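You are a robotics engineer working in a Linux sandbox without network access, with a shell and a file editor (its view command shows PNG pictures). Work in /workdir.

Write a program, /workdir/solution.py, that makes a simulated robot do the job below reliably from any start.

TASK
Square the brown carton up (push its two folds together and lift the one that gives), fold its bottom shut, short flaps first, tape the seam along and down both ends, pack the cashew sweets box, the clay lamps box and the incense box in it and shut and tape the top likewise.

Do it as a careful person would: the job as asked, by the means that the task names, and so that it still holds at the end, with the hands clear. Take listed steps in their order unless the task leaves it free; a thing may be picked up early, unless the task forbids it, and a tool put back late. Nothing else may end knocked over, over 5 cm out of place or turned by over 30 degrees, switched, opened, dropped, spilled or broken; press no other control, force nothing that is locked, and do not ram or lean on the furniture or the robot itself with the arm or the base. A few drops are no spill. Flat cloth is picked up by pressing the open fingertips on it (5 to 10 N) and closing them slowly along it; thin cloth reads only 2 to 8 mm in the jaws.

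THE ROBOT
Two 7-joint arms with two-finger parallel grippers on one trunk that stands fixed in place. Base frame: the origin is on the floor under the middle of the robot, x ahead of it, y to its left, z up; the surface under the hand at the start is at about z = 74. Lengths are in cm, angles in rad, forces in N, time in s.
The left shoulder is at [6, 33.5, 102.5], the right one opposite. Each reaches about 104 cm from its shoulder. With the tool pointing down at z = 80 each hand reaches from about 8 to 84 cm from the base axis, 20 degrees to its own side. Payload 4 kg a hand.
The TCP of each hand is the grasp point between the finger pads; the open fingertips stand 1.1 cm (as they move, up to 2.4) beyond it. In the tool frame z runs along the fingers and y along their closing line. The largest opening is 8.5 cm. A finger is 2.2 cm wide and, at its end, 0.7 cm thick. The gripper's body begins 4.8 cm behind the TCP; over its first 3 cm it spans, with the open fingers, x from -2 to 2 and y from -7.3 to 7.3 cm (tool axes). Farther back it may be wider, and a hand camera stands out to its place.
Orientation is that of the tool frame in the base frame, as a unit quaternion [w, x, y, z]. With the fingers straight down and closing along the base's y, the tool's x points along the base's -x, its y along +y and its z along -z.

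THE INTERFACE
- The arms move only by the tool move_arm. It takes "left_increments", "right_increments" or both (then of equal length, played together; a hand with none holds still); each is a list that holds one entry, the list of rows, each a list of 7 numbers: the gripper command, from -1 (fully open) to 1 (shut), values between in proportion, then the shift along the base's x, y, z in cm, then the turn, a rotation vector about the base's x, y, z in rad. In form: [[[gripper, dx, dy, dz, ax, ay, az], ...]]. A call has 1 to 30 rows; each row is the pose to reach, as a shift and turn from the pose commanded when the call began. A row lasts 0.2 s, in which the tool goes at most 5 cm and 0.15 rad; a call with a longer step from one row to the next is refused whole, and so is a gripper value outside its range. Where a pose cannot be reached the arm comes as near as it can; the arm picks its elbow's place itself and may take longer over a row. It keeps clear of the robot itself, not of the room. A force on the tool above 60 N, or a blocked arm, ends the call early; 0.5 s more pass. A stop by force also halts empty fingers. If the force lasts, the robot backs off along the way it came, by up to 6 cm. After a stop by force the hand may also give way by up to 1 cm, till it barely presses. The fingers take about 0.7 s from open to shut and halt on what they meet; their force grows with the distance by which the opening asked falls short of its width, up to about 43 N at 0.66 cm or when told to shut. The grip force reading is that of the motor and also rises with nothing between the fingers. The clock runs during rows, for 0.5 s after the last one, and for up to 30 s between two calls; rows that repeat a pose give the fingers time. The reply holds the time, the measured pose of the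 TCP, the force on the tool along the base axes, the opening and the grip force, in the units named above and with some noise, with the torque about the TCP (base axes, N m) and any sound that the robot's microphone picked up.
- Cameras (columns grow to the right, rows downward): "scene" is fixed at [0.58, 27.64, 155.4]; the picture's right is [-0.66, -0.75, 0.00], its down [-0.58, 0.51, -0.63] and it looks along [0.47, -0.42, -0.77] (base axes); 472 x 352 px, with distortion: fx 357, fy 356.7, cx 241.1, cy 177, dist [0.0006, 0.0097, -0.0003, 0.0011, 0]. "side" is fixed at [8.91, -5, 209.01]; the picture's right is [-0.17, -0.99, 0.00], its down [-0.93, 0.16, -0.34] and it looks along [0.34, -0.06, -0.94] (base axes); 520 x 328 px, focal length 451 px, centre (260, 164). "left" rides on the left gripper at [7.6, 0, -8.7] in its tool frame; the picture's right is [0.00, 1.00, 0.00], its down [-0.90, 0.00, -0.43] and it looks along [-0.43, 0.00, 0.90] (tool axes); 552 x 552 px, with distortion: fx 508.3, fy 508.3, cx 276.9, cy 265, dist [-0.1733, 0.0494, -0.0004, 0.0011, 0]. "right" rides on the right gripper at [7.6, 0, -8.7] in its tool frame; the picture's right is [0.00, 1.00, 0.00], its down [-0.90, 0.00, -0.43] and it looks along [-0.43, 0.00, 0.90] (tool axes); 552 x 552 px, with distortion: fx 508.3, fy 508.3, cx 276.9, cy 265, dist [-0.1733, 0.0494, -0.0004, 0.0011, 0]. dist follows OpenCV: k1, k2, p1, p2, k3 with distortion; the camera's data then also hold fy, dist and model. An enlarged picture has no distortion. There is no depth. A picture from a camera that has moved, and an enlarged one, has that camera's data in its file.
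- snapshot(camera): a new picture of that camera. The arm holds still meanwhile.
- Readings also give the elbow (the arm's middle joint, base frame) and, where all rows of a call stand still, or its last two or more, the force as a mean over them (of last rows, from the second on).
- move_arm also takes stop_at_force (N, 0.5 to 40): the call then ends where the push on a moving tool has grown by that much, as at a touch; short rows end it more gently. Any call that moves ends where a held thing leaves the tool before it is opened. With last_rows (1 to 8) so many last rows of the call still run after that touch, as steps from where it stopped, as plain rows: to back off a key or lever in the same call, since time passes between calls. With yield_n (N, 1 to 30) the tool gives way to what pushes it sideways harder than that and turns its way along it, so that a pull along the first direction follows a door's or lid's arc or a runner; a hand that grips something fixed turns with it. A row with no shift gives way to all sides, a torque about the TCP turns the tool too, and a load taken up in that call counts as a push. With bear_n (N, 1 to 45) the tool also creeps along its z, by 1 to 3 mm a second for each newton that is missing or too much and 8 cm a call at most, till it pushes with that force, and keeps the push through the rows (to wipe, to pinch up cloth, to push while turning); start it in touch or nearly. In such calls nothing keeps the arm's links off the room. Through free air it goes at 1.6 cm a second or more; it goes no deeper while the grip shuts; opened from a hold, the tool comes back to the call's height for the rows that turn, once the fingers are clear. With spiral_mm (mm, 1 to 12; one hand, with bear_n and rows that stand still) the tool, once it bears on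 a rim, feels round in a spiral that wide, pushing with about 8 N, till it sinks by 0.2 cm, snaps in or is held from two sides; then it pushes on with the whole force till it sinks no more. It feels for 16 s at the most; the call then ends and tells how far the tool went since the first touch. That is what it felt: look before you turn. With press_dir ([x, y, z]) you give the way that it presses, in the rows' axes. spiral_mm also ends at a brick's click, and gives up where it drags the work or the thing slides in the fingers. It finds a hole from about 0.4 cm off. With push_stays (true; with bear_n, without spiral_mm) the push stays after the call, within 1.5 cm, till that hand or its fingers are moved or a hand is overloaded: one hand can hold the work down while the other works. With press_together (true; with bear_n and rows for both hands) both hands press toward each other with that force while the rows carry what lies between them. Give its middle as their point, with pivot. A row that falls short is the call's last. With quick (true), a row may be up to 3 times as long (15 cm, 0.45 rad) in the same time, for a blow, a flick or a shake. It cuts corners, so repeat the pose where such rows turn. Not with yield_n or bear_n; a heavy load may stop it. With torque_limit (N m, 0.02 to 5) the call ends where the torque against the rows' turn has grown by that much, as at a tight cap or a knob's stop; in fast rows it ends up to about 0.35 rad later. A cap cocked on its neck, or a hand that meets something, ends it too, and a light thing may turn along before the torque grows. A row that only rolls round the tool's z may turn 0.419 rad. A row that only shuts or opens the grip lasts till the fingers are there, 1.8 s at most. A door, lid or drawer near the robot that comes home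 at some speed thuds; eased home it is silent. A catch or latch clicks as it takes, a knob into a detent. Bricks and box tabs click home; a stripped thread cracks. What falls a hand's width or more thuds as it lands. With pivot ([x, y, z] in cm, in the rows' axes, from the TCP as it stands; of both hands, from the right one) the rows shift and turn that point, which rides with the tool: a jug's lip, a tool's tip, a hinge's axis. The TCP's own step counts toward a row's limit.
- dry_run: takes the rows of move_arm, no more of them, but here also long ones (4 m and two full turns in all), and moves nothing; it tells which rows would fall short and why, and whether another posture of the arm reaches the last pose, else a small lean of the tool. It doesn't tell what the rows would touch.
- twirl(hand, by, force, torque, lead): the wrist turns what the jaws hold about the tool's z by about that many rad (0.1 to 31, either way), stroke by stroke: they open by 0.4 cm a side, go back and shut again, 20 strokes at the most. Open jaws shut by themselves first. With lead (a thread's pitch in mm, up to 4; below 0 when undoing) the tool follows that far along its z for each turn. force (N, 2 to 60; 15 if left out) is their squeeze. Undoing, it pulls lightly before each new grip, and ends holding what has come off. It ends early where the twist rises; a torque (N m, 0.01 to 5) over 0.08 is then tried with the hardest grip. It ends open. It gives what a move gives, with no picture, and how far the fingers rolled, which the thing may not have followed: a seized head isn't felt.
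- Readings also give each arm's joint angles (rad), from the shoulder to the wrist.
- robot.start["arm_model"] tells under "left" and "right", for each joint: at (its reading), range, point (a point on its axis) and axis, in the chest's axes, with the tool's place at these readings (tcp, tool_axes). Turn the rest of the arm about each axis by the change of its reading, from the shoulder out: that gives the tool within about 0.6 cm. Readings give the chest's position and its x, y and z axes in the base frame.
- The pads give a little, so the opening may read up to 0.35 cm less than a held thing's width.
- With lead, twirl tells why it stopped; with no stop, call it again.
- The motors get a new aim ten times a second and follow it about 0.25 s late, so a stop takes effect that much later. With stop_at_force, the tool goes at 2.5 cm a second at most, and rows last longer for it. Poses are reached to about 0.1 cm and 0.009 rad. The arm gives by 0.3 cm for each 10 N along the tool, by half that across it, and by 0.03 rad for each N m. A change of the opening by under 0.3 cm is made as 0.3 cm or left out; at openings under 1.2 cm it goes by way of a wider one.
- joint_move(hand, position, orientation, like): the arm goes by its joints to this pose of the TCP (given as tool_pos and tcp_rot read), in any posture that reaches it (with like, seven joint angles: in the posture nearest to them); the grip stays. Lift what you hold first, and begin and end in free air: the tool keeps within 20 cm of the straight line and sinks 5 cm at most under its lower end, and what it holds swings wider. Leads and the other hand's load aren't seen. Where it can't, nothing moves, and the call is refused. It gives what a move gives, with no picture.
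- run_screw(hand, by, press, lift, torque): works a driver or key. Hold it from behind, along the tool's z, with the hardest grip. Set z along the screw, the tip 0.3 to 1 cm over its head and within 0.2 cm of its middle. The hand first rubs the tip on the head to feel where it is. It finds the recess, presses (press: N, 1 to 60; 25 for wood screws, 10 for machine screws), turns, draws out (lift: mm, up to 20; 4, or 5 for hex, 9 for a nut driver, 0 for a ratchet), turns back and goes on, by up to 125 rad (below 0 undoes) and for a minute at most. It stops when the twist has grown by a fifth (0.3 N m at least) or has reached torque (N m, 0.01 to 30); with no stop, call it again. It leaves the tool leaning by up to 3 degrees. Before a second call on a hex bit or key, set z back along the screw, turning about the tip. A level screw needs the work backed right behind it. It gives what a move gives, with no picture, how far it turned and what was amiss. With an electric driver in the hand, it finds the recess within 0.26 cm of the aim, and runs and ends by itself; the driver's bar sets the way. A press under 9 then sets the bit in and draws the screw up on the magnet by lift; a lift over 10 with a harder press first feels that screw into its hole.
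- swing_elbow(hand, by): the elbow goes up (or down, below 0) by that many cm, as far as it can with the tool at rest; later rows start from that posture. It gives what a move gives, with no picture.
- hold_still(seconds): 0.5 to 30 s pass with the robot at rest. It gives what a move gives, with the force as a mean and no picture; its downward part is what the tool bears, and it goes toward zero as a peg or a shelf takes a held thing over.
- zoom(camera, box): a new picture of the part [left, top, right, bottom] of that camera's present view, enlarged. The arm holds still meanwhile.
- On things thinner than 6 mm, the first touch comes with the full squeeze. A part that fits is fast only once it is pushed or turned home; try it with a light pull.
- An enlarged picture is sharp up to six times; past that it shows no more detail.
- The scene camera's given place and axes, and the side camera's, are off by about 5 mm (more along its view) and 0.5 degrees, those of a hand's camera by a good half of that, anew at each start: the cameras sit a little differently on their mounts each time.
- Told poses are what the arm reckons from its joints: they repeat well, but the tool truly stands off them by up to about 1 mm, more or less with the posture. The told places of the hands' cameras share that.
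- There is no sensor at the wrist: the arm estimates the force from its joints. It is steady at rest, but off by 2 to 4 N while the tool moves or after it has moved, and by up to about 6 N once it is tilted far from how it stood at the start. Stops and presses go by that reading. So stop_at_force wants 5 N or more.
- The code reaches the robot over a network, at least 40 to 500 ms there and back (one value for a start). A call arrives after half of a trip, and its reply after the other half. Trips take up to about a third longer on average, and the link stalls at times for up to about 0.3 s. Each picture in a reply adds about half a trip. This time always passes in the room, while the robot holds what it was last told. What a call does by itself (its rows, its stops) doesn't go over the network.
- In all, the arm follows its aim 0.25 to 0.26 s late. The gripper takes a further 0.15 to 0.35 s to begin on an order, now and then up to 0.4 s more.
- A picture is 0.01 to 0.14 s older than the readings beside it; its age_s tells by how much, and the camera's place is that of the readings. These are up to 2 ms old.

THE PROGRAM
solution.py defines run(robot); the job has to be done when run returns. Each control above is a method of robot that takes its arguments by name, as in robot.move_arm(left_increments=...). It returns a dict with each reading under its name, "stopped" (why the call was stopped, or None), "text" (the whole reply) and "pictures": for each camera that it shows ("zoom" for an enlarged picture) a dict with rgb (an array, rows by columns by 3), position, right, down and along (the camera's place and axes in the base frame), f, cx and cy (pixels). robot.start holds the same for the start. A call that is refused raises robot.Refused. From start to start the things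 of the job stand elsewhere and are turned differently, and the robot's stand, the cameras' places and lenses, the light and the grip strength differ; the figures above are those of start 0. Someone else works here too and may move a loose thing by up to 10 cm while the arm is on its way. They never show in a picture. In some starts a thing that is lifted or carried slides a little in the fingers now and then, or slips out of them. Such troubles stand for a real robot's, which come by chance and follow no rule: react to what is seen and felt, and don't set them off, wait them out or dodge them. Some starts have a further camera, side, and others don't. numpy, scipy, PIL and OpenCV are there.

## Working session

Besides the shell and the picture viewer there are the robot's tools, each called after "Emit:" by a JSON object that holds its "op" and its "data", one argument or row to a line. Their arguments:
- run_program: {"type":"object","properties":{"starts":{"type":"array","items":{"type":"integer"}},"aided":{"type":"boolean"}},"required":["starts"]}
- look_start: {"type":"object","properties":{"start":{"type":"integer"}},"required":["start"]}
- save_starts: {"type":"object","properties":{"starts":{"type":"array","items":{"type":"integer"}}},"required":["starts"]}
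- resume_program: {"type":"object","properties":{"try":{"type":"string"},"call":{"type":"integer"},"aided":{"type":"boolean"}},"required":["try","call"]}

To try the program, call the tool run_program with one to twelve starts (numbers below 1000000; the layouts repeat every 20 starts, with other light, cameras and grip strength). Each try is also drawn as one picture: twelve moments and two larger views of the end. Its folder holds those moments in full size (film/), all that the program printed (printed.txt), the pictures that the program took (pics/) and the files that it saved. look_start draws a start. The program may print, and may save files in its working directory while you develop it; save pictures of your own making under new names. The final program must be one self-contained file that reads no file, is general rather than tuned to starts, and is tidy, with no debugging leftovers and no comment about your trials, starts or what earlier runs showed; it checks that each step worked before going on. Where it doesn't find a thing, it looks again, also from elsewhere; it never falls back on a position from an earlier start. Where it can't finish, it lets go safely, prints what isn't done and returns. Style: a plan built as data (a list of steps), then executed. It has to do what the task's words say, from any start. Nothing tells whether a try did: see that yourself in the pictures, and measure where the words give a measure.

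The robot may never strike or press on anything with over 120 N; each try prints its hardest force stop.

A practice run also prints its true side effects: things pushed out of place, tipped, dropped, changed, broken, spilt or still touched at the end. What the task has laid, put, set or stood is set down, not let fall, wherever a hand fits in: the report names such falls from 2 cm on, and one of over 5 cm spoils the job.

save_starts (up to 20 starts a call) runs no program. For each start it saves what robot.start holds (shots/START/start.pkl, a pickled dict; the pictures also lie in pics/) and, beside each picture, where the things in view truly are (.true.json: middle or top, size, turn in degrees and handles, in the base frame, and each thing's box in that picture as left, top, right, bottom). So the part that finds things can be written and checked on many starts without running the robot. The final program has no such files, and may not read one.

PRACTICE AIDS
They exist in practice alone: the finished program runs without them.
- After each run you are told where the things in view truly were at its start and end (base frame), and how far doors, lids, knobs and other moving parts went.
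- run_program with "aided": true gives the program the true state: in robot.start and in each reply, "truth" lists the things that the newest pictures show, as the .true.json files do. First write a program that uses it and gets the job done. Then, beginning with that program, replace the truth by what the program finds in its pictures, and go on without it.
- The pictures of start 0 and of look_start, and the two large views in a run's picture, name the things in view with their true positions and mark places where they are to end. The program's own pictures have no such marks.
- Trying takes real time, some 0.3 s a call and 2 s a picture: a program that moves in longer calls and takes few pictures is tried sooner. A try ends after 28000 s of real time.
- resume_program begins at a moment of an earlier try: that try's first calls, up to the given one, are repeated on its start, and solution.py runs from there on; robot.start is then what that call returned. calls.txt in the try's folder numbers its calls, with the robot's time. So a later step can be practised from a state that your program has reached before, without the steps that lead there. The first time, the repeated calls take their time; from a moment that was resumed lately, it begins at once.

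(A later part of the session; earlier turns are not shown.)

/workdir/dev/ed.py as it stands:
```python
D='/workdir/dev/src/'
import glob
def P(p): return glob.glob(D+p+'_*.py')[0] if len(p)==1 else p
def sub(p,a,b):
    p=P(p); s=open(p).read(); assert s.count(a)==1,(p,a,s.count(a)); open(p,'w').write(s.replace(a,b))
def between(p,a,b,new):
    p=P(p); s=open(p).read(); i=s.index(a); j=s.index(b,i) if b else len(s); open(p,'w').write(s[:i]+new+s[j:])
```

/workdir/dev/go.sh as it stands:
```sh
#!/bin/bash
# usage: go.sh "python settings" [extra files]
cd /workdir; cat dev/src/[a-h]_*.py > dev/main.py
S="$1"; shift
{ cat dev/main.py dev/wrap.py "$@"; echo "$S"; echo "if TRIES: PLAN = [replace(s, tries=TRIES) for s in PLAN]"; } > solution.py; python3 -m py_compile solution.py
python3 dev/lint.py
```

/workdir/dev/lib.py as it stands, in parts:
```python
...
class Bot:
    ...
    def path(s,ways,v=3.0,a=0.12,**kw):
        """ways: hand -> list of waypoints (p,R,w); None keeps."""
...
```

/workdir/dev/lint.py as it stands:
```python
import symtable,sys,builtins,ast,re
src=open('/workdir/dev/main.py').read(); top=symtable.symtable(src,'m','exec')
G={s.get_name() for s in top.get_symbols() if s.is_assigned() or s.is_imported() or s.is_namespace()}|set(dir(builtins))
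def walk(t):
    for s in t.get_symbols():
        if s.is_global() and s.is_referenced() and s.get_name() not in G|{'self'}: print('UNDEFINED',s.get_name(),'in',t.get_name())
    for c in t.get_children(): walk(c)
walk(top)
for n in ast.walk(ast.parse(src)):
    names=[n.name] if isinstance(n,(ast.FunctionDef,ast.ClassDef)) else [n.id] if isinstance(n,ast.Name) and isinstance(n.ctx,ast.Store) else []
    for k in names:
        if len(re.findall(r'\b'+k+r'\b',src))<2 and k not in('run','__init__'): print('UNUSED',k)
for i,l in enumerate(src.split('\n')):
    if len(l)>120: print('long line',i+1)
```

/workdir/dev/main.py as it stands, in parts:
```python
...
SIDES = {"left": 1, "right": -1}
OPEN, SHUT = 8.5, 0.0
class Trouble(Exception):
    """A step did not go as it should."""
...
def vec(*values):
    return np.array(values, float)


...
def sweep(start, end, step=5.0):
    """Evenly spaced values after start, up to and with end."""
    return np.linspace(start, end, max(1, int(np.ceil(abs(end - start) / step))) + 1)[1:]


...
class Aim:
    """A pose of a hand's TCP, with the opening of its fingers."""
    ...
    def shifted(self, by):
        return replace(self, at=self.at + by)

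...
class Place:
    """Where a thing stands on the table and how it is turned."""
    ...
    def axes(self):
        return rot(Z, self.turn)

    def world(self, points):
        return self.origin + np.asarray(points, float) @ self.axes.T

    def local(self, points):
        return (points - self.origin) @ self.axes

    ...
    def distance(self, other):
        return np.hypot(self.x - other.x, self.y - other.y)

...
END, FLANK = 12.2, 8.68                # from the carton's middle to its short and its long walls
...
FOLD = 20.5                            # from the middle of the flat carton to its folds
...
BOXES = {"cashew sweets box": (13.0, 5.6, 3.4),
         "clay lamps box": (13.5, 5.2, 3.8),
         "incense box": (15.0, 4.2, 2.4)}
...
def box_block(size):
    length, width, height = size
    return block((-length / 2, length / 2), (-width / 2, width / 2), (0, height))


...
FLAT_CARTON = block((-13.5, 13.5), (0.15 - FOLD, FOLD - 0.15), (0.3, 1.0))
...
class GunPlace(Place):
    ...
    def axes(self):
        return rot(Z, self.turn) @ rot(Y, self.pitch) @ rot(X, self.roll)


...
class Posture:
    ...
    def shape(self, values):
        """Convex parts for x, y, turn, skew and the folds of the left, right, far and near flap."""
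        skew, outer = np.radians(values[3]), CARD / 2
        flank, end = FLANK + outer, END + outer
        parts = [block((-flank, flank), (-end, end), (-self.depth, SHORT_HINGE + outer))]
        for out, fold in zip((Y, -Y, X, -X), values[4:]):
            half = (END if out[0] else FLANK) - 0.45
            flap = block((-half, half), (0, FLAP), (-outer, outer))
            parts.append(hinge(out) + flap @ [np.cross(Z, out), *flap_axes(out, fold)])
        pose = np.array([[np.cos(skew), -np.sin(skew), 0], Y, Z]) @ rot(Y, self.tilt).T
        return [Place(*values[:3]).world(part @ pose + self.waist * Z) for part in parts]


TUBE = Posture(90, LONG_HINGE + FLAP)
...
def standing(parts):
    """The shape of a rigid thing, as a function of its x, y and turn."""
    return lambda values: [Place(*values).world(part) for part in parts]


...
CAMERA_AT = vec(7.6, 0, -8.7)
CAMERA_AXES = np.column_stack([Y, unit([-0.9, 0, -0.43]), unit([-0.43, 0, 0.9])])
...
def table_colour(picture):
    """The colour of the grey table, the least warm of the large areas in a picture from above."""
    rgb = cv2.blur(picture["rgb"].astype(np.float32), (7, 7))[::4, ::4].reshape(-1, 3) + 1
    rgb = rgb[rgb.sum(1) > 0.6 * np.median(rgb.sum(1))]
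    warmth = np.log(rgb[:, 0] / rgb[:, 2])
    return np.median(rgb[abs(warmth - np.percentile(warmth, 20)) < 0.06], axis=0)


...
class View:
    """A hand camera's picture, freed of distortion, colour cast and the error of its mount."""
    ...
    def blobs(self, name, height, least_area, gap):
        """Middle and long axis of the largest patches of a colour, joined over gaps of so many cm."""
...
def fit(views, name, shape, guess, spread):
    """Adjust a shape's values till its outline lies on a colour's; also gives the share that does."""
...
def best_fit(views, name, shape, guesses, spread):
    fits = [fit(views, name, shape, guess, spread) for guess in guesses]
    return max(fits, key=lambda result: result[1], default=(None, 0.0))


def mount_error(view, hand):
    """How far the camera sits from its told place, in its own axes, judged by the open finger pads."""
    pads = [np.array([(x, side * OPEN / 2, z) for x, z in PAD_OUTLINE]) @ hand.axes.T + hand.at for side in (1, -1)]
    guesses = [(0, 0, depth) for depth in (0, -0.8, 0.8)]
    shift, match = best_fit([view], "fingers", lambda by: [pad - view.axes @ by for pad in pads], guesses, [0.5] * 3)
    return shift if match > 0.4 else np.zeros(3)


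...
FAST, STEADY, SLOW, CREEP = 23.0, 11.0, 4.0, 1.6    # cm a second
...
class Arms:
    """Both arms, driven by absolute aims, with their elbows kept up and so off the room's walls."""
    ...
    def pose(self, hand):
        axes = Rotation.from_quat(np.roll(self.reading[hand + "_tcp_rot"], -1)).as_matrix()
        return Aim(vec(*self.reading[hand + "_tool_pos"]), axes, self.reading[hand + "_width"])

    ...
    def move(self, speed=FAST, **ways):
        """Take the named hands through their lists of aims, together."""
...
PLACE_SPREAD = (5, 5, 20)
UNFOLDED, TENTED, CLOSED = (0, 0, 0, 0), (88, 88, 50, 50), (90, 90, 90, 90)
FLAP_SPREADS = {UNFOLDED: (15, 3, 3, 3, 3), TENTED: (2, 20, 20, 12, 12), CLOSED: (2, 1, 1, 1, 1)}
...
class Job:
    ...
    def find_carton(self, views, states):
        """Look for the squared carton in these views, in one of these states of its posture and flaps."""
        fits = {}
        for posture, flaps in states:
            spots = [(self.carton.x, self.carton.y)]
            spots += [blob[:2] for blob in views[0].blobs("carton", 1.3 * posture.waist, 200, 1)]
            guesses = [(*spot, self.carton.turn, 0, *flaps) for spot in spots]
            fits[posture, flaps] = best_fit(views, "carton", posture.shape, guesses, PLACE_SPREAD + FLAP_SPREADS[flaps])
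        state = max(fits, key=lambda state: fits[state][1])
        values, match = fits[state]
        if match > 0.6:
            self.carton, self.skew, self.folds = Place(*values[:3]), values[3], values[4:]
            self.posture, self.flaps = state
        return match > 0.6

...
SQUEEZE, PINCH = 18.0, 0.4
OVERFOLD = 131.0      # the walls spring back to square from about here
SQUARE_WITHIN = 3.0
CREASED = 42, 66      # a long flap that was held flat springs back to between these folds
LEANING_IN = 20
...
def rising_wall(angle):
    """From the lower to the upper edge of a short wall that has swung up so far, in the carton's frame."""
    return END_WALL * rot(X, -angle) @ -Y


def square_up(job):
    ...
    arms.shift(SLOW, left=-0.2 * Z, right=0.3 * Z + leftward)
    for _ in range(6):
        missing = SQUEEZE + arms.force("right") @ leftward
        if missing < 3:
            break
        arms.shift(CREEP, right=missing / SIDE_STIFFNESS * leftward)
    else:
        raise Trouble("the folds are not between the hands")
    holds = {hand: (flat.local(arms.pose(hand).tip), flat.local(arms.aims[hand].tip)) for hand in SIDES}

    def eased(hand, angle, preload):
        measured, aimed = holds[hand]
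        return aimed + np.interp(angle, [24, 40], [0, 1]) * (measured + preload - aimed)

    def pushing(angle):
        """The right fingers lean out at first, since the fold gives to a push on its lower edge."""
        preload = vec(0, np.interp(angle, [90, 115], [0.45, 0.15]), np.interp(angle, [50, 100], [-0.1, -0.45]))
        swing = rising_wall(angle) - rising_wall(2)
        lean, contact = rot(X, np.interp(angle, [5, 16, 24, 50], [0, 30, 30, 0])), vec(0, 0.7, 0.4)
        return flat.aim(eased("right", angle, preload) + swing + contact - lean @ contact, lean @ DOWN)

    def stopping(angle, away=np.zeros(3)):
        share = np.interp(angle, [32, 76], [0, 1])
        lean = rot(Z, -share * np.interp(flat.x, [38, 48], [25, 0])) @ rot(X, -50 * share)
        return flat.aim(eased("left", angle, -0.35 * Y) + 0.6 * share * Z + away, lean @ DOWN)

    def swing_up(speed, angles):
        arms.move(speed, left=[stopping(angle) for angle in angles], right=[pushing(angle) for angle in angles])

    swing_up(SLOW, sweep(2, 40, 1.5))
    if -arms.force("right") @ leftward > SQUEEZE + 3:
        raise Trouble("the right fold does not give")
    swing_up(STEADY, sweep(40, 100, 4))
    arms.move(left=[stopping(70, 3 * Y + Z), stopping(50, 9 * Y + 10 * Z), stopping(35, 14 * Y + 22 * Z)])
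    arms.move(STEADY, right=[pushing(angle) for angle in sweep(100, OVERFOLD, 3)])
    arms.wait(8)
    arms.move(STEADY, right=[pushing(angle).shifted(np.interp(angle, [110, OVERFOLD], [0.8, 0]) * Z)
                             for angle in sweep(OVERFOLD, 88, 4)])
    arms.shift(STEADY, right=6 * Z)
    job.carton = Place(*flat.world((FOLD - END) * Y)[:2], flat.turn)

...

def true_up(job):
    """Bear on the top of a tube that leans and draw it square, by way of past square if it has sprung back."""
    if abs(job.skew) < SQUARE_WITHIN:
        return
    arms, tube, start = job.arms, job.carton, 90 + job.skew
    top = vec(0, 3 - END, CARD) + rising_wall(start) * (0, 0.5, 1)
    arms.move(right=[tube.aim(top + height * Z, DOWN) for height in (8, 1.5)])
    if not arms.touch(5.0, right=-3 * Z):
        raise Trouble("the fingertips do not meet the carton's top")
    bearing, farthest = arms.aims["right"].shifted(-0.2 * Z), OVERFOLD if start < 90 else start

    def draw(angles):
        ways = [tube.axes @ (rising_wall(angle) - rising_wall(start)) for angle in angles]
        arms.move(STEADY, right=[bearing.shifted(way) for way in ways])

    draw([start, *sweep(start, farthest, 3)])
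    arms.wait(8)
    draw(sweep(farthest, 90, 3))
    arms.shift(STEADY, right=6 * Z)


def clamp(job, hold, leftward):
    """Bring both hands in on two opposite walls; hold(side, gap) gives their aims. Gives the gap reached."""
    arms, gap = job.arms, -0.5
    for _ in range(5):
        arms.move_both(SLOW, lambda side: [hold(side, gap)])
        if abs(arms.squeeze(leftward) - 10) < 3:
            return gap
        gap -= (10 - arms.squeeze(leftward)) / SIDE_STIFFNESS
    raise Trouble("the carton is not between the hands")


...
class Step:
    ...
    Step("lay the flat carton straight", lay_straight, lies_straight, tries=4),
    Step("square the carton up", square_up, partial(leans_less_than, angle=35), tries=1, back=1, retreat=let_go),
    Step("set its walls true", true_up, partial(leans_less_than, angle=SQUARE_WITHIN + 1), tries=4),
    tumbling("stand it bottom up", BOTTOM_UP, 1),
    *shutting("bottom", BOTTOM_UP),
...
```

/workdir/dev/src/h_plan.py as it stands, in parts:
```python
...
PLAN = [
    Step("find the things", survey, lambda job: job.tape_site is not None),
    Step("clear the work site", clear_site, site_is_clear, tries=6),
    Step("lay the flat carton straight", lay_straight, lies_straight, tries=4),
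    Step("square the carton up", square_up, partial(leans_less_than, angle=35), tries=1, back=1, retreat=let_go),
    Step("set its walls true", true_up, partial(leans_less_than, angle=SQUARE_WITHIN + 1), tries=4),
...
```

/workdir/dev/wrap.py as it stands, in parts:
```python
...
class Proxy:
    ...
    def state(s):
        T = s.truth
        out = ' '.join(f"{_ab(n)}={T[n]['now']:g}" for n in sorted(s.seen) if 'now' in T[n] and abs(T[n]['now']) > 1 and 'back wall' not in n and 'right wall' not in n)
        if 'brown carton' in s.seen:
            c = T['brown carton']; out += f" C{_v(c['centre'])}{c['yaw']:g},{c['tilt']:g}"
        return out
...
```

```bash
cd /workdir; cat > /tmp/e.py <<'EOF'
import sys; sys.path.insert(0,'/workdir/dev')
from ed import *
sub('f', '''OVERFOLD = 131.0      # the walls spring back to square from about here
SQUARE_WITHIN = 3.0
''', '''LYING_FLAT = 2.0      # the angle of the flat carton's short walls
OVERFOLD = 131.0      # the walls spring back to square from about here
SQUARE_WITHIN = 6.0
''')
between('f', '    holds = {hand: (flat.local(arms.pose(hand).tip)', '    def eased(hand', '''    holds = {hand: (flat.local(arms.pose(hand).tip), flat.local(arms.aims[hand].tip)) for hand in SIDES}
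    swing_walls(job, flat, holds, LYING_FLAT)


def square_again(job):
    """Swing walls that have sprung back too far over once more."""
    if abs(job.skew) >= SQUARE_WITHIN:
        tube, angle = job.carton, 90 + job.skew
        flat = Place(*tube.world((END - FOLD) * Y - rising_wall(angle) / 2)[:2], tube.turn)
        left, right = vec(0, FOLD + 0.8, 0), vec(0, -FOLD - 1.3, 0.3)
        holds = {"left": (left, left - 0.5 * Y), "right": (right, right + 0.7 * Y)}
        swing_walls(job, flat, holds, 0.8 * angle)


def swing_walls(job, flat, holds, start):
    """Stop the left fold and swing the right one over; holds has each fingertip's place and aim on the flat carton."""
    arms, leftward, lifted = job.arms, flat.axes[:, 1], max(start, 40)

''')
sub('f', 'rising_wall(angle) - rising_wall(2)', 'rising_wall(angle) - rising_wall(LYING_FLAT)')
sub('f', '''    swing_up(SLOW, sweep(2, 40, 1.5))
''', '''    if start > LYING_FLAT:
        arms.move(left=[stopping(35, 14 * Y + 22 * Z), stopping(start, 2 * Y + 0.3 * Z)],
                  right=[pushing(start).shifted(height * Z - 2 * leftward) for height in (12, 0)])
    swing_up(SLOW, sweep(start, lifted, 1.5))
''')
sub('f', 'swing_up(STEADY, sweep(40, 100, 4))', 'swing_up(STEADY, sweep(lifted, 100, 4))')
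between('f', 'def true_up(job):', 'def clamp(job', '')
sub('h', '''angle=35), tries=1, back=1, retreat=let_go),
    Step("set its walls true", true_up, partial(leans_less_than, angle=SQUARE_WITHIN + 1), tries=4),
''', '''angle=78), tries=1, back=1, retreat=let_go),
    Step("make it stay square", square_again, partial(leans_less_than, angle=SQUARE_WITHIN), retreat=let_go),
''')
sub('a', '''        return [Place(*values[:3]).world(part @ pose + self.waist * Z) for part in parts]''',
'''        waist = self.waist * (np.cos(skew) if self.tilt else 1)
        return [Place(*values[:3]).world(part @ pose + waist * Z) for part in parts]''')
sub('d', '''            guesses = [(*spot, self.carton.turn, 0, *flaps) for spot in spots]
''', '''            skews = (0, -30, -60) if posture == TUBE else (0,)
            guesses = [(*spot, self.carton.turn, skew, *flaps) for spot, skew in product(spots, skews)]
''')
EOF
python3 /tmp/e.py; dev/go.sh ""; cat > /tmp/t_flat.py <<'EOF'
import sys, glob, json, os
sys.path.insert(0,'/workdir/dev')
from main import *
from PIL import Image
def load(f):
    j=json.load(open(f[:-3]+'json')); j={k:(np.array(v) if isinstance(v,list) else v) for k,v in j.items()}
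    j['rgb']=np.array(Image.open(f).convert('RGB')); return j
for run in sorted(glob.glob('/workdir/runs/083_*')+glob.glob('/workdir/runs/086_*')):
    fs=sorted(glob.glob(run+'/pics/*_left.png'))[1:]
    pairs=[(f,f.replace(os.path.basename(f),f'{int(os.path.basename(f)[:3])+1:03d}_right.png')) for f in fs]
    pairs=[p for p in pairs if os.path.exists(p[1])]
    greys=[table_colour(load(sorted(glob.glob(run+f'/pics/*_{h}.png'))[1])) for h in SIDES]
    out=[]; last=None
    for p in pairs[2:6]:
        views=[View(load(f),g,np.zeros(3)) for f,g in zip(p,greys)]
        guesses = [(x, y, turn + 90) for x, y, turn in views[0].blobs("carton", 1, 300, 1)]
        fv, fm = best_fit(views, "carton", standing([FLAT_CARTON]), guesses, PLACE_SPREAD)
        if fm>0.62 or last is None: last=fv
        spots=[(last[0],last[1]+FOLD-END)]+[b[:2] for b in views[0].blobs("carton", 1.3 * TUBE.waist, 200, 1)]
        v,m=best_fit(views,"carton",TUBE.shape,[(*s,0,k,0,0,0,0) for s in spots for k in (0,-30,-60)],PLACE_SPREAD+FLAP_SPREADS[UNFOLDED])
        out.append(f'flat {fm:.2f} tube {m:.2f}/{v[3]:.0f} y{Place(*v[:3]).world(-rising_wall(90+v[3])/2)[1]:.1f}')
    print(run[-6:], ' | '.join(out))
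EOF
python3 /tmp/t_flat.py; grep -n "not between" -B6 runs/086_start4/log.txt | head -5; grep -n "== 1" -A60 runs/086_start4/log.txt | grep -v "pic \|fit " | cut -c1-150 | head -50
```

```text
art144 flat 0.78 tube 0.39/-88 y-0.3 | flat 0.74 tube 0.66/-87 y-9.9 | flat 0.77 tube 0.69/-87 y-9.9 | flat 0.77 tube 0.64/-86 y-9.4
art145 flat 0.84 tube 0.84/-87 y-17.5 | flat 0.79 tube 0.79/-87 y-10.8 | flat 0.25 tube 0.82/0 y-9.4 | flat 0.15 tube 0.56/-0 y-10.0
art146 flat 0.72 tube 0.85/-84 y-14.5 | flat 0.75 tube 0.81/-84 y-9.5 | flat 0.47 tube 0.78/-0 y-9.4 | flat 0.08 tube 0.52/-9 y-10.0
art147 flat 0.65 tube 0.63/-87 y-14.7 | flat 0.66 tube 0.61/-87 y-9.5 | flat 0.37 tube 0.77/1 y-9.1 | flat 0.14 tube 0.40/6 y-23.0
art148 flat 0.87 tube 0.88/-85 y-19.3 | flat 0.41 tube 0.87/-1 y-8.9 | flat 0.15 tube 0.28/-40 y-15.2 | flat 0.42 tube 0.41/-4 y-9.7
art149 flat 0.94 tube 0.77/-86 y-19.7 | flat 0.94 tube 0.78/-86 y-9.5 | flat 0.48 tube 0.79/1 y-8.8 | flat 0.16 tube 0.50/30 y-32.4
art150 flat 0.96 tube 0.86/-85 y-21.2 | flat 0.87 tube 0.75/-85 y-9.6 | flat 0.37 tube 0.82/1 y-8.9 | flat 0.16 tube 0.53/36 y-35.5
art151 flat 0.71 tube 0.68/-86 y-21.0 | flat 0.71 tube 0.66/-86 y-9.3 | flat 0.38 tube 0.72/0 y-9.2 | flat 0.33 tube 0.53/21 y-28.5
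260404 flat 0.86 tube 0.39/-88 y-0.0 | flat 0.87 tube 0.80/-87 y-9.3 | flat 0.85 tube 0.80/-87 y-9.3 | flat 0.88 tube 0.79/-87 y-9.1
t31337 flat 0.71 tube 0.74/-87 y-4.3 | flat 0.70 tube 0.63/-86 y-6.2 | flat 0.06 tube 0.59/-18 y-6.0 | flat 0.05 tube 0.59/-17 y-6.3
700219 flat 0.82 tube 0.65/-89 y-16.1 | flat 0.81 tube 0.71/-87 y-9.5 | flat 0.19 tube 0.78/2 y-9.3 | flat 0.17 tube 0.47/-9 y-9.8
950012 flat 0.85 tube 0.79/-86 y-1.3 | flat 0.70 tube 0.74/-85 y-2.3 | flat 0.45 tube 0.78/-0 y-1.5 | flat 0.14 tube 0.51/-31 y-8.4
start0 flat 0.73 tube 0.81/-85 y-15.9 | flat 0.68 tube 0.83/-85 y-10.0 | flat 0.41 tube 0.67/3 y-6.6 | flat 0.49 tube 0.66/2 y-6.6
start1 flat 0.89 tube 0.85/-86 y-15.4 | flat 0.84 tube 0.78/-85 y-9.5 | flat 0.05 tube 0.83/-12 y-9.8 | flat 0.06 tube 0.83/-3 y-10.1
start2 flat 0.83 tube 0.76/-85 y-14.1 | flat 0.83 tube 0.78/-85 y-8.9 | flat 0.09 tube 0.81/-42 y-5.5 | flat 0.08 tube 0.90/-43 y-5.2
start4 flat 0.94 tube 0.40/-89 y-0.4 | flat 0.84 tube 0.79/-86 y-9.9 | flat 0.84 tube 0.79/-86 y-9.9 | flat 0.87 tube 0.74/-86 y-9.3
start9 flat 0.69 tube 0.75/-85 y-20.4 | flat 0.68 tube 0.75/-85 y-9.8 | flat 0.30 tube 0.73/2 y-6.9 | flat 0.34 tube 0.73/2 y-7.0
27:== 1 clear the work site
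28-10 18s look_closely:952 L(38.8,19.6,90.6)F(1,-1,-0)w8.5 | lw=2 C(46.4,-15.9,74.2)-7,0
32-   seen find_box cashew sweets box True (39.8,23.3,-107.8)(13.0, 5.6, 3.4) err(-0.07,-0.21,0.2)
33-12 19s grip_box:990 L(40.4,25.2,80.1)F(0,1,-0)w7.5 | lw=2 C(46.4,-15.9,74.2)-7,0
34-13 21s grip_box:991 L(40.5,25.3,76.5)F(0,1,-0)w7.5 | lw=2 C(46.4,-15.9,74.2)-7,0
37-15 23s grip_box:998 L(40.5,25.3,76.6)F(1,-1,0)w5.5 | lw=2 C(46.4,-15.9,74.2)-7,0
38-   HELD csb (1.9,-0.0,0.9) 0
39-16 25s put_box:1042 L(42.0,27.1,79.6)F(0,-1,-1)w5.5 | lw=2 C(46.4,-15.9,74.2)-7,0
40-17 28s set_down:1031 L(42.0,27.1,76.6)F(1,-0,-3)w5.5 | lw=2 C(46.4,-15.9,74.2)-7,0 ! stopped in row 7 (left hand): TOUCH
41-18 29s set_down:1033 L(42.0,27.1,76.6)F(0,0,0)w7.5 | lw=2 C(46.4,-15.9,74.2)-7,0
42-19 30s put_box:1045 L(42.0,27.1,84.6)F(1,0,-2)w7.5 | lw=2 C(46.4,-15.9,74.2)-7,0
43-20 33s look_closely:952 L(71.1,14.8,91.8)F(0,-1,0)w8.5 | lw=2 C(46.4,-15.9,74.2)-7,0
47-   seen find_box incense box True (71.4,14.9,-1.5)(15.0, 4.2, 2.4) err(0.06,-0.02,-0.5)
48-22 34s grip_box:990 L(69.3,15.0,80.3)F(0,1,-0)w6.0 | lw=2 C(46.4,-15.9,74.2)-7,0
49-23 36s grip_box:991 L(69.3,15.0,76.8)F(0,-1,1)w6.0 | lw=2 C(46.4,-15.9,74.2)-7,0
52-25 38s grip_box:998 L(69.3,15.0,76.8)F(0,-1,-1)w4.1 | lw=2 C(46.4,-15.9,74.2)-7,0
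53-   HELD ib (1.9,-0.0,1.7) 0
54-26 42s put_box:1042 L(67.5,21.1,79.9)F(2,-1,-1)w4.1 | lw=2 C(46.4,-15.9,74.2)-7,0
55-27 44s set_down:1031 L(67.5,21.1,76.9)F(1,0,-0)w4.1 | lw=2 C(46.4,-15.9,74.2)-7,0 ! stopped in row 7 (left hand): TOUCH
56-28 45s set_down:1033 L(67.5,21.1,76.9)F(1,0,-1)w6.0 | lw=2 C(46.4,-15.9,74.2)-7,0
57-29 46s put_box:1045 L(67.5,21.1,84.9)F(2,-2,-1)w6.0 |  C(46.4,-15.9,74.2)-7,0
58-30 51s look_closely:952 L(53.3,17.0,91.2)F(0,1,0)w8.5 | lw=2 C(46.4,-15.9,74.2)-7,0
62-   seen find_box clay lamps box True (51.5,13.6,63.4)(13.5, 5.2, 3.8) err(0.01,0.08,-0.6)
63-32 52s raise_elbow:543 L(53.3,17.0,91.1)F(-0,-0,-1)w8.5 | lw=2 C(46.4,-15.9,74.2)-7,0 e(26,20,137)
64-33 54s grip_box:990 L(50.5,11.6,80.6)F(0,0,1)w7.0 | lw=2 C(46.4,-15.9,74.2)-7,0
65-34 56s grip_box:991 L(50.5,11.7,77.1)F(1,-2,0)w7.0 | lw=2 C(46.4,-15.9,74.2)-7,0
68-36 59s back_off:1051 L(50.5,11.7,104.0)F(0,0,-0)w7.0 R(50.9,-35.3,117.7)F(-1,-0,1)w8.5 | lw=2 C(46.4,-15.9,74.2)-7,0
69-37 61s travel:562 L(48.8,15.9,124.9)F(-0,-0,-1)w8.5 |  C(46.4,-15.9,74.2)-7,0
73-   seen find_box clay lamps box True (51.6,13.5,63.6)(13.5, 5.2, 3.8) err(0.14,0.03,-0.4)
76-   seen find_box cashew sweets box True (41.9,25.1,-89.8)(13.0, 5.6, 3.4) err(-0.07,-0.12,0.2)
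79-   seen find_box incense box True (67.8,19.1,-89.6)(15.0, 4.2, 2.4) err(0.26,-0.08,0.4)
80-39 65s look_closely:952 L(53.3,17.0,91.0)F(0,-1,-0)w8.5 | lw=2 C(46.4,-15.9,74.2)-7,0
84-   seen find_box clay lamps box True (51.5,13.6,63.5)(13.5, 5.2, 3.8) err(0.00,0.07,-0.5)
85-41 66s grip_box:990 L(50.6,11.6,80.6)F(0,-1,-0)w7.0 | lw=2 C(46.4,-15.9,74.2)-7,0
86-42 68s grip_box:991 L(50.5,11.8,77.0)F(2,-2,2)w7.0 | lw=2 C(46.4,-15.9,74.2)-7,0
```

```bash
cd /workdir; grep -n "grip_box:991" -A2 runs/086_start4/log.txt | grep fit; ls runs/086_start4/*.jpg | head -30; sed -n '/^def look_closely/,/^def put_box/p' dev/src/e_boxes.py; grep -l "not between the fingers" runs/*/printed.txt | while read f; do echo $f $(grep -c "not between the fingers" $f); done | tail -22
```

```text
36-      fit cashew sweets box (39.9,23.3,-107.8) 0.83
51-      fit incense box (71.4,14.9,-1.5) 1.00
67-      fit clay lamps box (51.5,13.6,63.9) 0.36
88-      fit clay lamps box (51.5,13.6,64.0) 0.29
109-      fit clay lamps box (51.5,13.6,64.0) 0.31
131-      fit clay lamps box (51.5,13.5,64.1) 0.36
152-      fit clay lamps box (51.5,13.5,63.9) 0.31
173-      fit clay lamps box (51.6,13.5,63.7) 0.48
runs/086_start4/fit_003_ib55.jpg
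runs/086_start4/fit_006_tg100.jpg
runs/086_start4/fit_009_c98.jpg
runs/086_start4/fit_011_csb46.jpg
runs/086_start4/fit_021_ib47.jpg
runs/086_start4/fit_031_clb48.jpg
runs/086_start4/fit_035_clb36.jpg
runs/086_start4/fit_040_clb48.jpg
runs/086_start4/fit_043_clb29.jpg
runs/086_start4/fit_048_clb48.jpg
runs/086_start4/fit_051_clb31.jpg
runs/086_start4/fit_056_clb30.jpg
runs/086_start4/fit_060_clb36.jpg
runs/086_start4/fit_065_clb47.jpg
runs/086_start4/fit_068_clb31.jpg
runs/086_start4/fit_073_clb29.jpg
runs/086_start4/fit_076_clb48.jpg
runs/086_start4/fit_086_c96.jpg
runs/086_start4/fit_095_c82.jpg
runs/086_start4/fit_097_c80.jpg
runs/086_start4/fit_105_c85.jpg
runs/086_start4/fit_129_c54.jpg
runs/086_start4/fit_132_c78.jpg
runs/086_start4/fit_135_c8.jpg
runs/086_start4/fit_138_c6.jpg
runs/086_start4/fit_141_c7.jpg
runs/086_start4/fit_144_c8.jpg
runs/086_start4/fit_147_c35.jpg
runs/086_start4/fit_151_c8.jpg
runs/086_start4/fit_154_c6.jpg
def look_closely(job, name):
    """Bring the left hand above a box and see just where it lies, with room to grip it."""
    arms = job.arms
    for _ in range(5):
        box = job.boxes[name]
        if not hand_room(job, name):
            drag_clear(job, name)
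            job.see_boxes(job.boxes)
            continue
        aim = box_look(box, easiest_lean(box_look, box))
        arms.move(left=[aim.shifted(np.clip(arms.aims["left"].at[2] - aim.at[2], 0, 12) * Z), aim])
        if not job.find_box(name, [job.view("left")]):
            job.see_boxes(job.boxes)
        elif job.boxes[name].place.distance(box.place) < 2 and abs(job.boxes[name].place.turn - box.place.turn) < 20:
            return job.boxes[name]
    raise Trouble(f"the {name} is not where it was seen")


def take_box(job, name):
    box = look_closely(job, name)
    return grip_box(job, name, box, box_hold(box.size, easiest_lean(box_grip, box)))


def inner_hold(job, name):
    """A hold on a box in the carton for which the hand fits between the walls, if there is one."""
    box = job.packed[name]
    for further_back in np.arange(0, 1.8, 0.2):
        hold = box_hold(box.size).shifted(-further_back * X)
        outline = job.carton.local(box.place.world(hold.at + HAND_OUTLINE))
        if (abs(outline[:, :2]) < (FLANK - CARD / 2, END - CARD / 2)).all():
            return hold
    return None


def retake_box(job, name):
    """Grip a box that has fallen into the carton, perhaps onto another; if that fails, it stays as it lies."""
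    box = job.packed[name]
    under = [other.size[2] for key, other in job.packed.items() if key != name and box.nears(other, -1.5)]
    job.settled.add(name)
    marks = grip_box(job, name, box, inner_hold(job, name), OVER_FLAPS, FLOOR + max(under, default=0))
    job.settled.remove(name)
    job.boxes[name] = job.packed.pop(name)
    return marks


def grip_box(job, name, box, hold, drop=3.5, level=0.0):
    """Come down on a box and grip it; gives the features of the print on its top, with their places in its frame."""
    arms, grip, hold = job.arms, box.place.holding(hold).shifted(level * Z), hold.opened(box.size[1] - 0.5)
    arms.move(left=[grip.shifted((drop + 2.5) * Z), grip.shifted(drop * Z)])
    if arms.touch(left=-drop * Z) and arms.aims["left"].at[2] > grip.at[2] + 0.8:
        raise Trouble(f"the fingers met something above the {name}")
    view = job.view("left")
    if name not in job.packed:
        values, match = best_fit([view], name, standing([box_block(box.size)]), [astuple(box.place)], (0.5, 0.5, 3))
        if match < 0.4 or Place(*values).distance(box.place) > 1.0:
            raise Trouble(f"the {name} is not between the fingers")
    arms.grip("left", hold.opening)
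    if arms.pose("left").opening < hold.opening + 0.08:
        arms.grip("left", grip.opening)
        raise Trouble(f"the fingers missed the {name}")
    arms.holding["left"], job.holds["left"] = name, hold
    pixels, looks = view.features()
    points = box.place.local(view.on_level(pixels, level + box.size[2])) - level * Z
    on_top = (abs(points[:, :2]) < np.divide(box.size[:2], 2) - 0.3).all(1)
    return points[on_top], looks[on_top]


def see_held_box(job, points, looks):
    """Measure by the features of its print how a box has slid in the fingers; a blank face tells nothing."""
    pose, hold, view = job.arms.pose("left"), job.holds["left"], job.view("left")
    pixels, seen = view.features()
    if min(len(looks), len(seen)) < LEAST_FEATURES:
        return
    old, new = np.transpose([(pair.queryIdx, pair.trainIdx)
                             for pair in cv2.BFMatcher(crossCheck=True).match(looks, seen)])

    def misses(slide):
        return (view.pixels(pose.carried(points[old], hold.slid(*slide))) - pixels[new]).ravel()

    slide = np.zeros(5)
    for slack in (30, 8, 2):
        slide = least_squares(misses, slide, loss="cauchy", f_scale=slack).x
    if (abs(misses(slide)).reshape(-1, 2) < 3).all(1).sum() > LEAST_FEATURES:
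        job.holds["left"] = hold.slid(*slide * (1, 0, 1, 1, 0))


def set_down(job, hand, drop, opening):
    """Lower what a hand holds till it stands, and let go of it."""
    arms = job.arms
    arms.touch(6.0, **{hand: -drop * Z})
    arms.holding[hand] = None
    arms.grip(hand, opening)


def put_box(job, place=None):
runs/029_start5/printed.txt 1
runs/042_start12/printed.txt 6
runs/042_start3/printed.txt 1
runs/050_start2/printed.txt 1
runs/051_start32/printed.txt 1
runs/052_start21/printed.txt 1
runs/057_start25/printed.txt 1
runs/064_start113/printed.txt 1
runs/065_start106/printed.txt 1
runs/082_start135/printed.txt 1
runs/082_start136/printed.txt 1
runs/083_start144/printed.txt 1
runs/083_start149/printed.txt 1
runs/086_start4/printed.txt 5
```

```bash
cd /workdir; python3 - <<'EOF'
from PIL import Image
import glob, json
fs=[f for f in sorted(glob.glob('runs/086_start4/pics/*_left.png')) if json.load(open(f[:-3]+'json'))['position'][2]<88]
print(fs)
ims=[Image.open(f).convert('RGB').resize((400,400)) for f in ['runs/086_start4/fit_035_clb36.jpg',fs[2],fs[0]]]
m=Image.new('RGB',(1200,400))
for i,im in enumerate(ims): m.paste(im,(400*i,0))
m.save('v/btw.png')
EOF
```

```text
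['runs/086_start4/pics/017_left.png', 'runs/086_start4/pics/030_left.png', 'runs/086_start4/pics/043_left.png', 'runs/086_start4/pics/053_left.png', 'runs/086_start4/pics/063_left.png', 'runs/086_start4/pics/074_left.png', 'runs/086_start4/pics/084_left.png', 'runs/086_start4/pics/094_left.png']
```

View /workdir/v/btw.png

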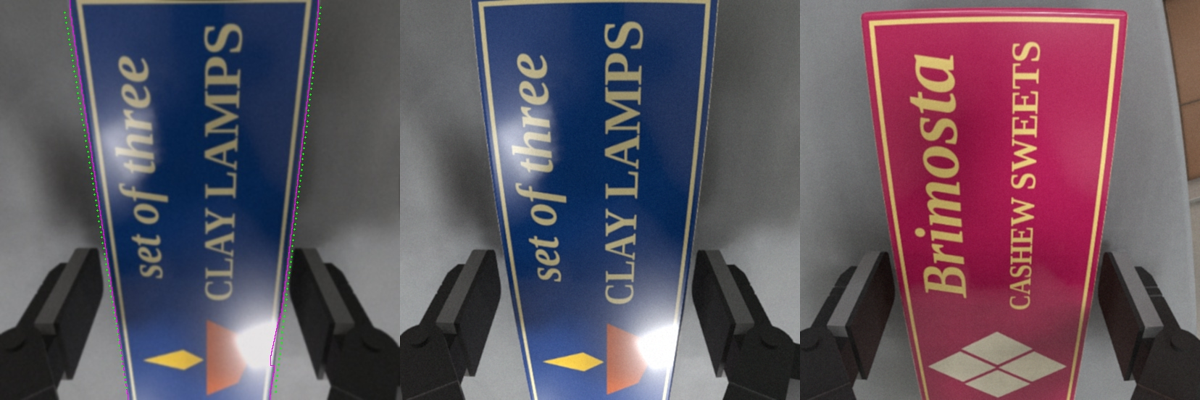

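```bash
cd /workdir; sed -n '1,/^def look_closely/p' dev/src/e_boxes.py | head -50; cat > /tmp/t_grip.py <<'EOF'
import sys, glob, json, os
sys.path.insert(0,'/workdir/dev')
from main import *
from PIL import Image
from multiprocessing import Pool
def load(f):
    j=json.load(open(f[:-3]+'json')); j={k:(np.array(v) if isinstance(v,list) else v) for k,v in j.items()}
    j['rgb']=np.array(Image.open(f).convert('RGB')); return j
def tool(p):
    axes=np.column_stack([p['right'],p['down'],p['along']])@CAMERA_AXES.T
    return Aim(p['position']-axes@CAMERA_AT,axes,OPEN)
def do(run):
    cv2.setNumThreads(1)
    fs=sorted(glob.glob(run+'/pics/*_left.png'))[1:]
    p=load(fs[0]); grey=table_colour(p); mount=mount_error(View(p,grey,np.zeros(3)),tool(p))
    out=[]; box=None
    for f0,f in zip(fs,fs[1:]):
        if json.load(open(f[:-3]+'json'))['position'][2]>89.5: continue
        p=load(f); t=tool(p)
        if t.at[2]>78.5: continue
        v0=View(load(f0),grey,mount); view=View(p,grey,mount)
        best=None
        for name,size in BOXES.items():
            val,m=best_fit([v0],name,standing([box_block(size)]),list(v0.blobs(name,size[2]/2,12,1.5)),PLACE_SPREAD)
            if m>0.55 and np.hypot(*(val[:2]-t.at[:2]))<3.2: best=name,size,val
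        if not best: continue
        name,size,val=best
        a,ma=best_fit([view],name,standing([box_block(size)]),[val],(0.5,0.5,3))
        b,mb=fit([view],name,lambda v:[Place(*v[:3]).world(box_block(size)+v[3]*Z)],[*val,0],(0.5,0.5,3,0.3))
        out.append((run[14:],os.path.basename(f)[:3],name[:4],ma,np.hypot(*(a[:2]-val[:2])),mb,np.hypot(*(b[:2]-val[:2])),b[3],b[2]-val[2]))
    return out
runs=[r for k in ('064','065','080','081','082','083','086') for r in sorted(glob.glob(f'/workdir/runs/{k}_*'))]
R=[x for o in Pool(4).map(do,runs) for x in o]
print(len(R), 'old', np.percentile([r[3] for r in R],[1,2,5,10,50]).round(2), 'new', np.percentile([r[5] for r in R],[1,2,5,10,50]).round(2), 'dz', np.percentile([r[7] for r in R],[1,5,50,95,99]).round(2))
for r in R:
    if r[3]<0.5 or r[5]<0.55 or r[4]>0.7 or r[6]>0.7: print(*r[:3],' '.join(f'{x:.2f}' for x in r[3:]))
EOF
OMP_NUM_THREADS=1 python3 /tmp/t_grip.py
```

```text
# ---------------------------------------------------------------- the boxes

EASY_REACH = 33.5, 66.0
GRIP_BEHIND = 2.1     # a box is held so far behind its middle that hand and camera fit between the flaps
LAST_SLOT = 4.6       # so far from the carton's middle the open hand still fits between the short flaps
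LEANS = (0, 15, -15, 30, -30, 45)
HAND_OUTLINE = np.array([(10.3, 2.2, 0), (10.3, -2.2, 0), (-4.5, 0, 0), *block((-2, 2), (-7.1, 7.1), [0])])
CARRY_HEIGHT, OVER_FLAPS = 4.6, UPRIGHT.top + FLAP + 2.5
FLOOR, CEILING = 2 * CARD, UPRIGHT.top - 2.5 * CARD
LEAST_FEATURES = 20


def strain(aim):
    """By how much the left wrist is too near its shoulder or too far from it; below zero when it is neither."""
    distance = np.linalg.norm(to_wrist("left", aim))
    return max(EASY_REACH[0] - distance, distance - EASY_REACH[1])


def box_hold(size, lean=0.0):
    """The left hand in a box's frame, with its fingers open round it."""
    _, width, height = size
    axes, tip = rot(Y, -lean) @ DOWN, vec(-GRIP_BEHIND, 0, max(1.0, height - 2.3))
    return Aim(tip - finger_length(width + 1.8) * axes[:, 2], axes, width + 1.8)


def box_grip(box, lean=0.0):
    return box.place.holding(box_hold(box.size, lean))


def box_look(box, lean):
    """The aim, a little above the grip, from which the left hand's camera sees all of a box."""
    grip = box_grip(box, lean).opened(OPEN)
    return grip.shifted(grip.axes @ vec(6, 0, -14))


def is_handy(job, name, box):
    """Whether a box is clear of the work and of the other boxes, and within easy reach."""
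    (near, right), (far, _) = box.corners().min(0), box.corners().max(0)
    in_the_way = right < job.site.y + 27 and near < job.site.x + 17 and far > job.site.x - 17
    crowded = any(box.nears(other, 3.0) for key, other in job.boxes.items() if key != name)
    return strain(box_grip(box)) < 0 and right > job.site.y + 19 and not in_the_way and not crowded


def free_places(job, name):
    """The places where a box would be handy, with room to spare; the nearest comes first."""
    box = job.boxes[name]
    roomy = (box.size[0] + 2.5, box.size[1] + 2.5, box.size[2])
    places = [Place(*values) for values in product(np.arange(job.near_edge, 70, 1.5),
                                                   np.arange(job.site.y + 20, job.left_edge, 1.5), (0, -90))]
    for place in sorted(places, key=box.place.distance):
305 old [0.   0.44 0.6  0.79 0.99] new [0.   0.61 0.81 0.86 1.  ] dz [-0.21 -0.14 -0.05  0.03  0.06]
064_start113 248 cash 0.00 0.00 0.00 0.00 0.00 0.00
065_start106 283 ince 0.00 0.00 0.00 0.00 0.00 0.00
082_start133 044 cash 0.49 0.22 0.87 0.24 -0.13 -0.08
082_start135 278 ince 0.00 0.00 0.00 0.00 0.00 0.00
082_start136 018 ince 0.00 0.00 0.00 0.00 0.00 0.00
083_start144 045 clay 0.24 0.31 0.26 0.29 -0.15 -0.06
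083_start149 045 cash 0.00 0.00 0.00 0.00 0.00 0.00
086_start1 017 cash 0.44 0.06 0.88 0.07 -0.12 -0.10
086_start4 043 clay 0.44 0.00 0.95 0.02 -0.21 -0.00
086_start4 053 clay 0.49 0.03 0.92 0.00 -0.22 -0.01
086_start4 084 clay 0.48 0.05 0.92 0.01 -0.21 0.01
```

```bash
cd /workdir; cat > /tmp/e.py <<'EOF'
import sys; sys.path.insert(0,'/workdir/dev')
from ed import *
sub('e', '''    if name not in job.packed:
        values, match = best_fit([view], name, standing([box_block(box.size)]), [astuple(box.place)], (0.5, 0.5, 3))
        if match < 0.4 or Place(*values).distance(box.place) > 1.0:
            raise Trouble(f"the {name} is not between the fingers")
''', '''    if name not in job.packed and not is_in_place(view, name, box):
        raise Trouble(f"the {name} is not between the fingers")
''')
sub('e', '''def grip_box(job, name, box''', '''def is_in_place(view, name, box):
    """Whether a close view shows a box where it was; its level is fitted too, for the error of the camera's height."""
    def shape(values):
        return [Place(*values[:3]).world(box_block(box.size) + values[3] * Z)]

    values, match = fit([view], name, shape, (*astuple(box.place), 0), (0.5, 0.5, 3, 0.3))
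    return match > 0.4 and Place(*values[:3]).distance(box.place) < 1.0


def grip_box(job, name, box''')
EOF
python3 /tmp/e.py; cat runs/083_start144/printed.txt; python3 - <<'EOF'
from PIL import Image
import glob, json
fs=[f for f in sorted(glob.glob('runs/083_start144/pics/*_left.png')) if 38<int(f.split('/')[-1][:3])<58]
print(fs)
m=Image.new('RGB',(260*len(fs),260))
for i,f in enumerate(fs): m.paste(Image.open(f).convert('RGB').resize((260,260)),(260*i,0))
m.save('v/btw2.png')
EOF
cat > dev/x_skew.py <<'EOF'

# injected leans: the swing is broken off or the overfold made too short, by the start's layout
_plain_square = square_up
_plain_sweep = sweep
def _square(job):
    global OVERFOLD, sweep
    k = int(round(abs(job.robot.start['left_tool_pos'][0]) * 100)) % len(OVERS)
    if hasattr(job, 'once'): return _plain_square(job)
    job.once = True
    keep, over = OVERFOLD, OVERS[k]
    print('overfold', over)
    if over > 100: OVERFOLD = over
    else:
        sweep = lambda a, b, s=5.0: _plain_sweep(a, over if (a, b) == (40, 100) else b, s)
        pm = Arms.move
        def mv(self, speed=FAST, **ways):
            pm(self, speed, **ways)
            if speed == STEADY and sys._getframe(1).f_code.co_name == 'swing_up':
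                Arms.move = pm; raise Trouble('injected')
        Arms.move = mv
    try: _plain_square(job)
    finally: OVERFOLD, sweep = keep, _plain_sweep
PLAN[3] = replace(PLAN[3], act=_square)
_plain_lean = leans_less_than
def _lean(job, angle):
    r = _plain_lean(job, angle); print('skew', round(job.skew, 1), r, job.robot.state()); return r
PLAN[3] = replace(PLAN[3], worked=partial(_lean, angle=78)); PLAN[4] = replace(PLAN[4], worked=partial(_lean, angle=SQUARE_WITHIN))
EOF
dev/go.sh "LAST=5; OVERS=(103,112,124,138,75)" dev/x_skew.py
```

```text
clear the work site: the clay lamps box is not between the fingers
The carton is packed and taped.
['runs/083_start144/pics/040_left.png', 'runs/083_start144/pics/045_left.png', 'runs/083_start144/pics/049_left.png', 'runs/083_start144/pics/051_left.png', 'runs/083_start144/pics/055_left.png']
```

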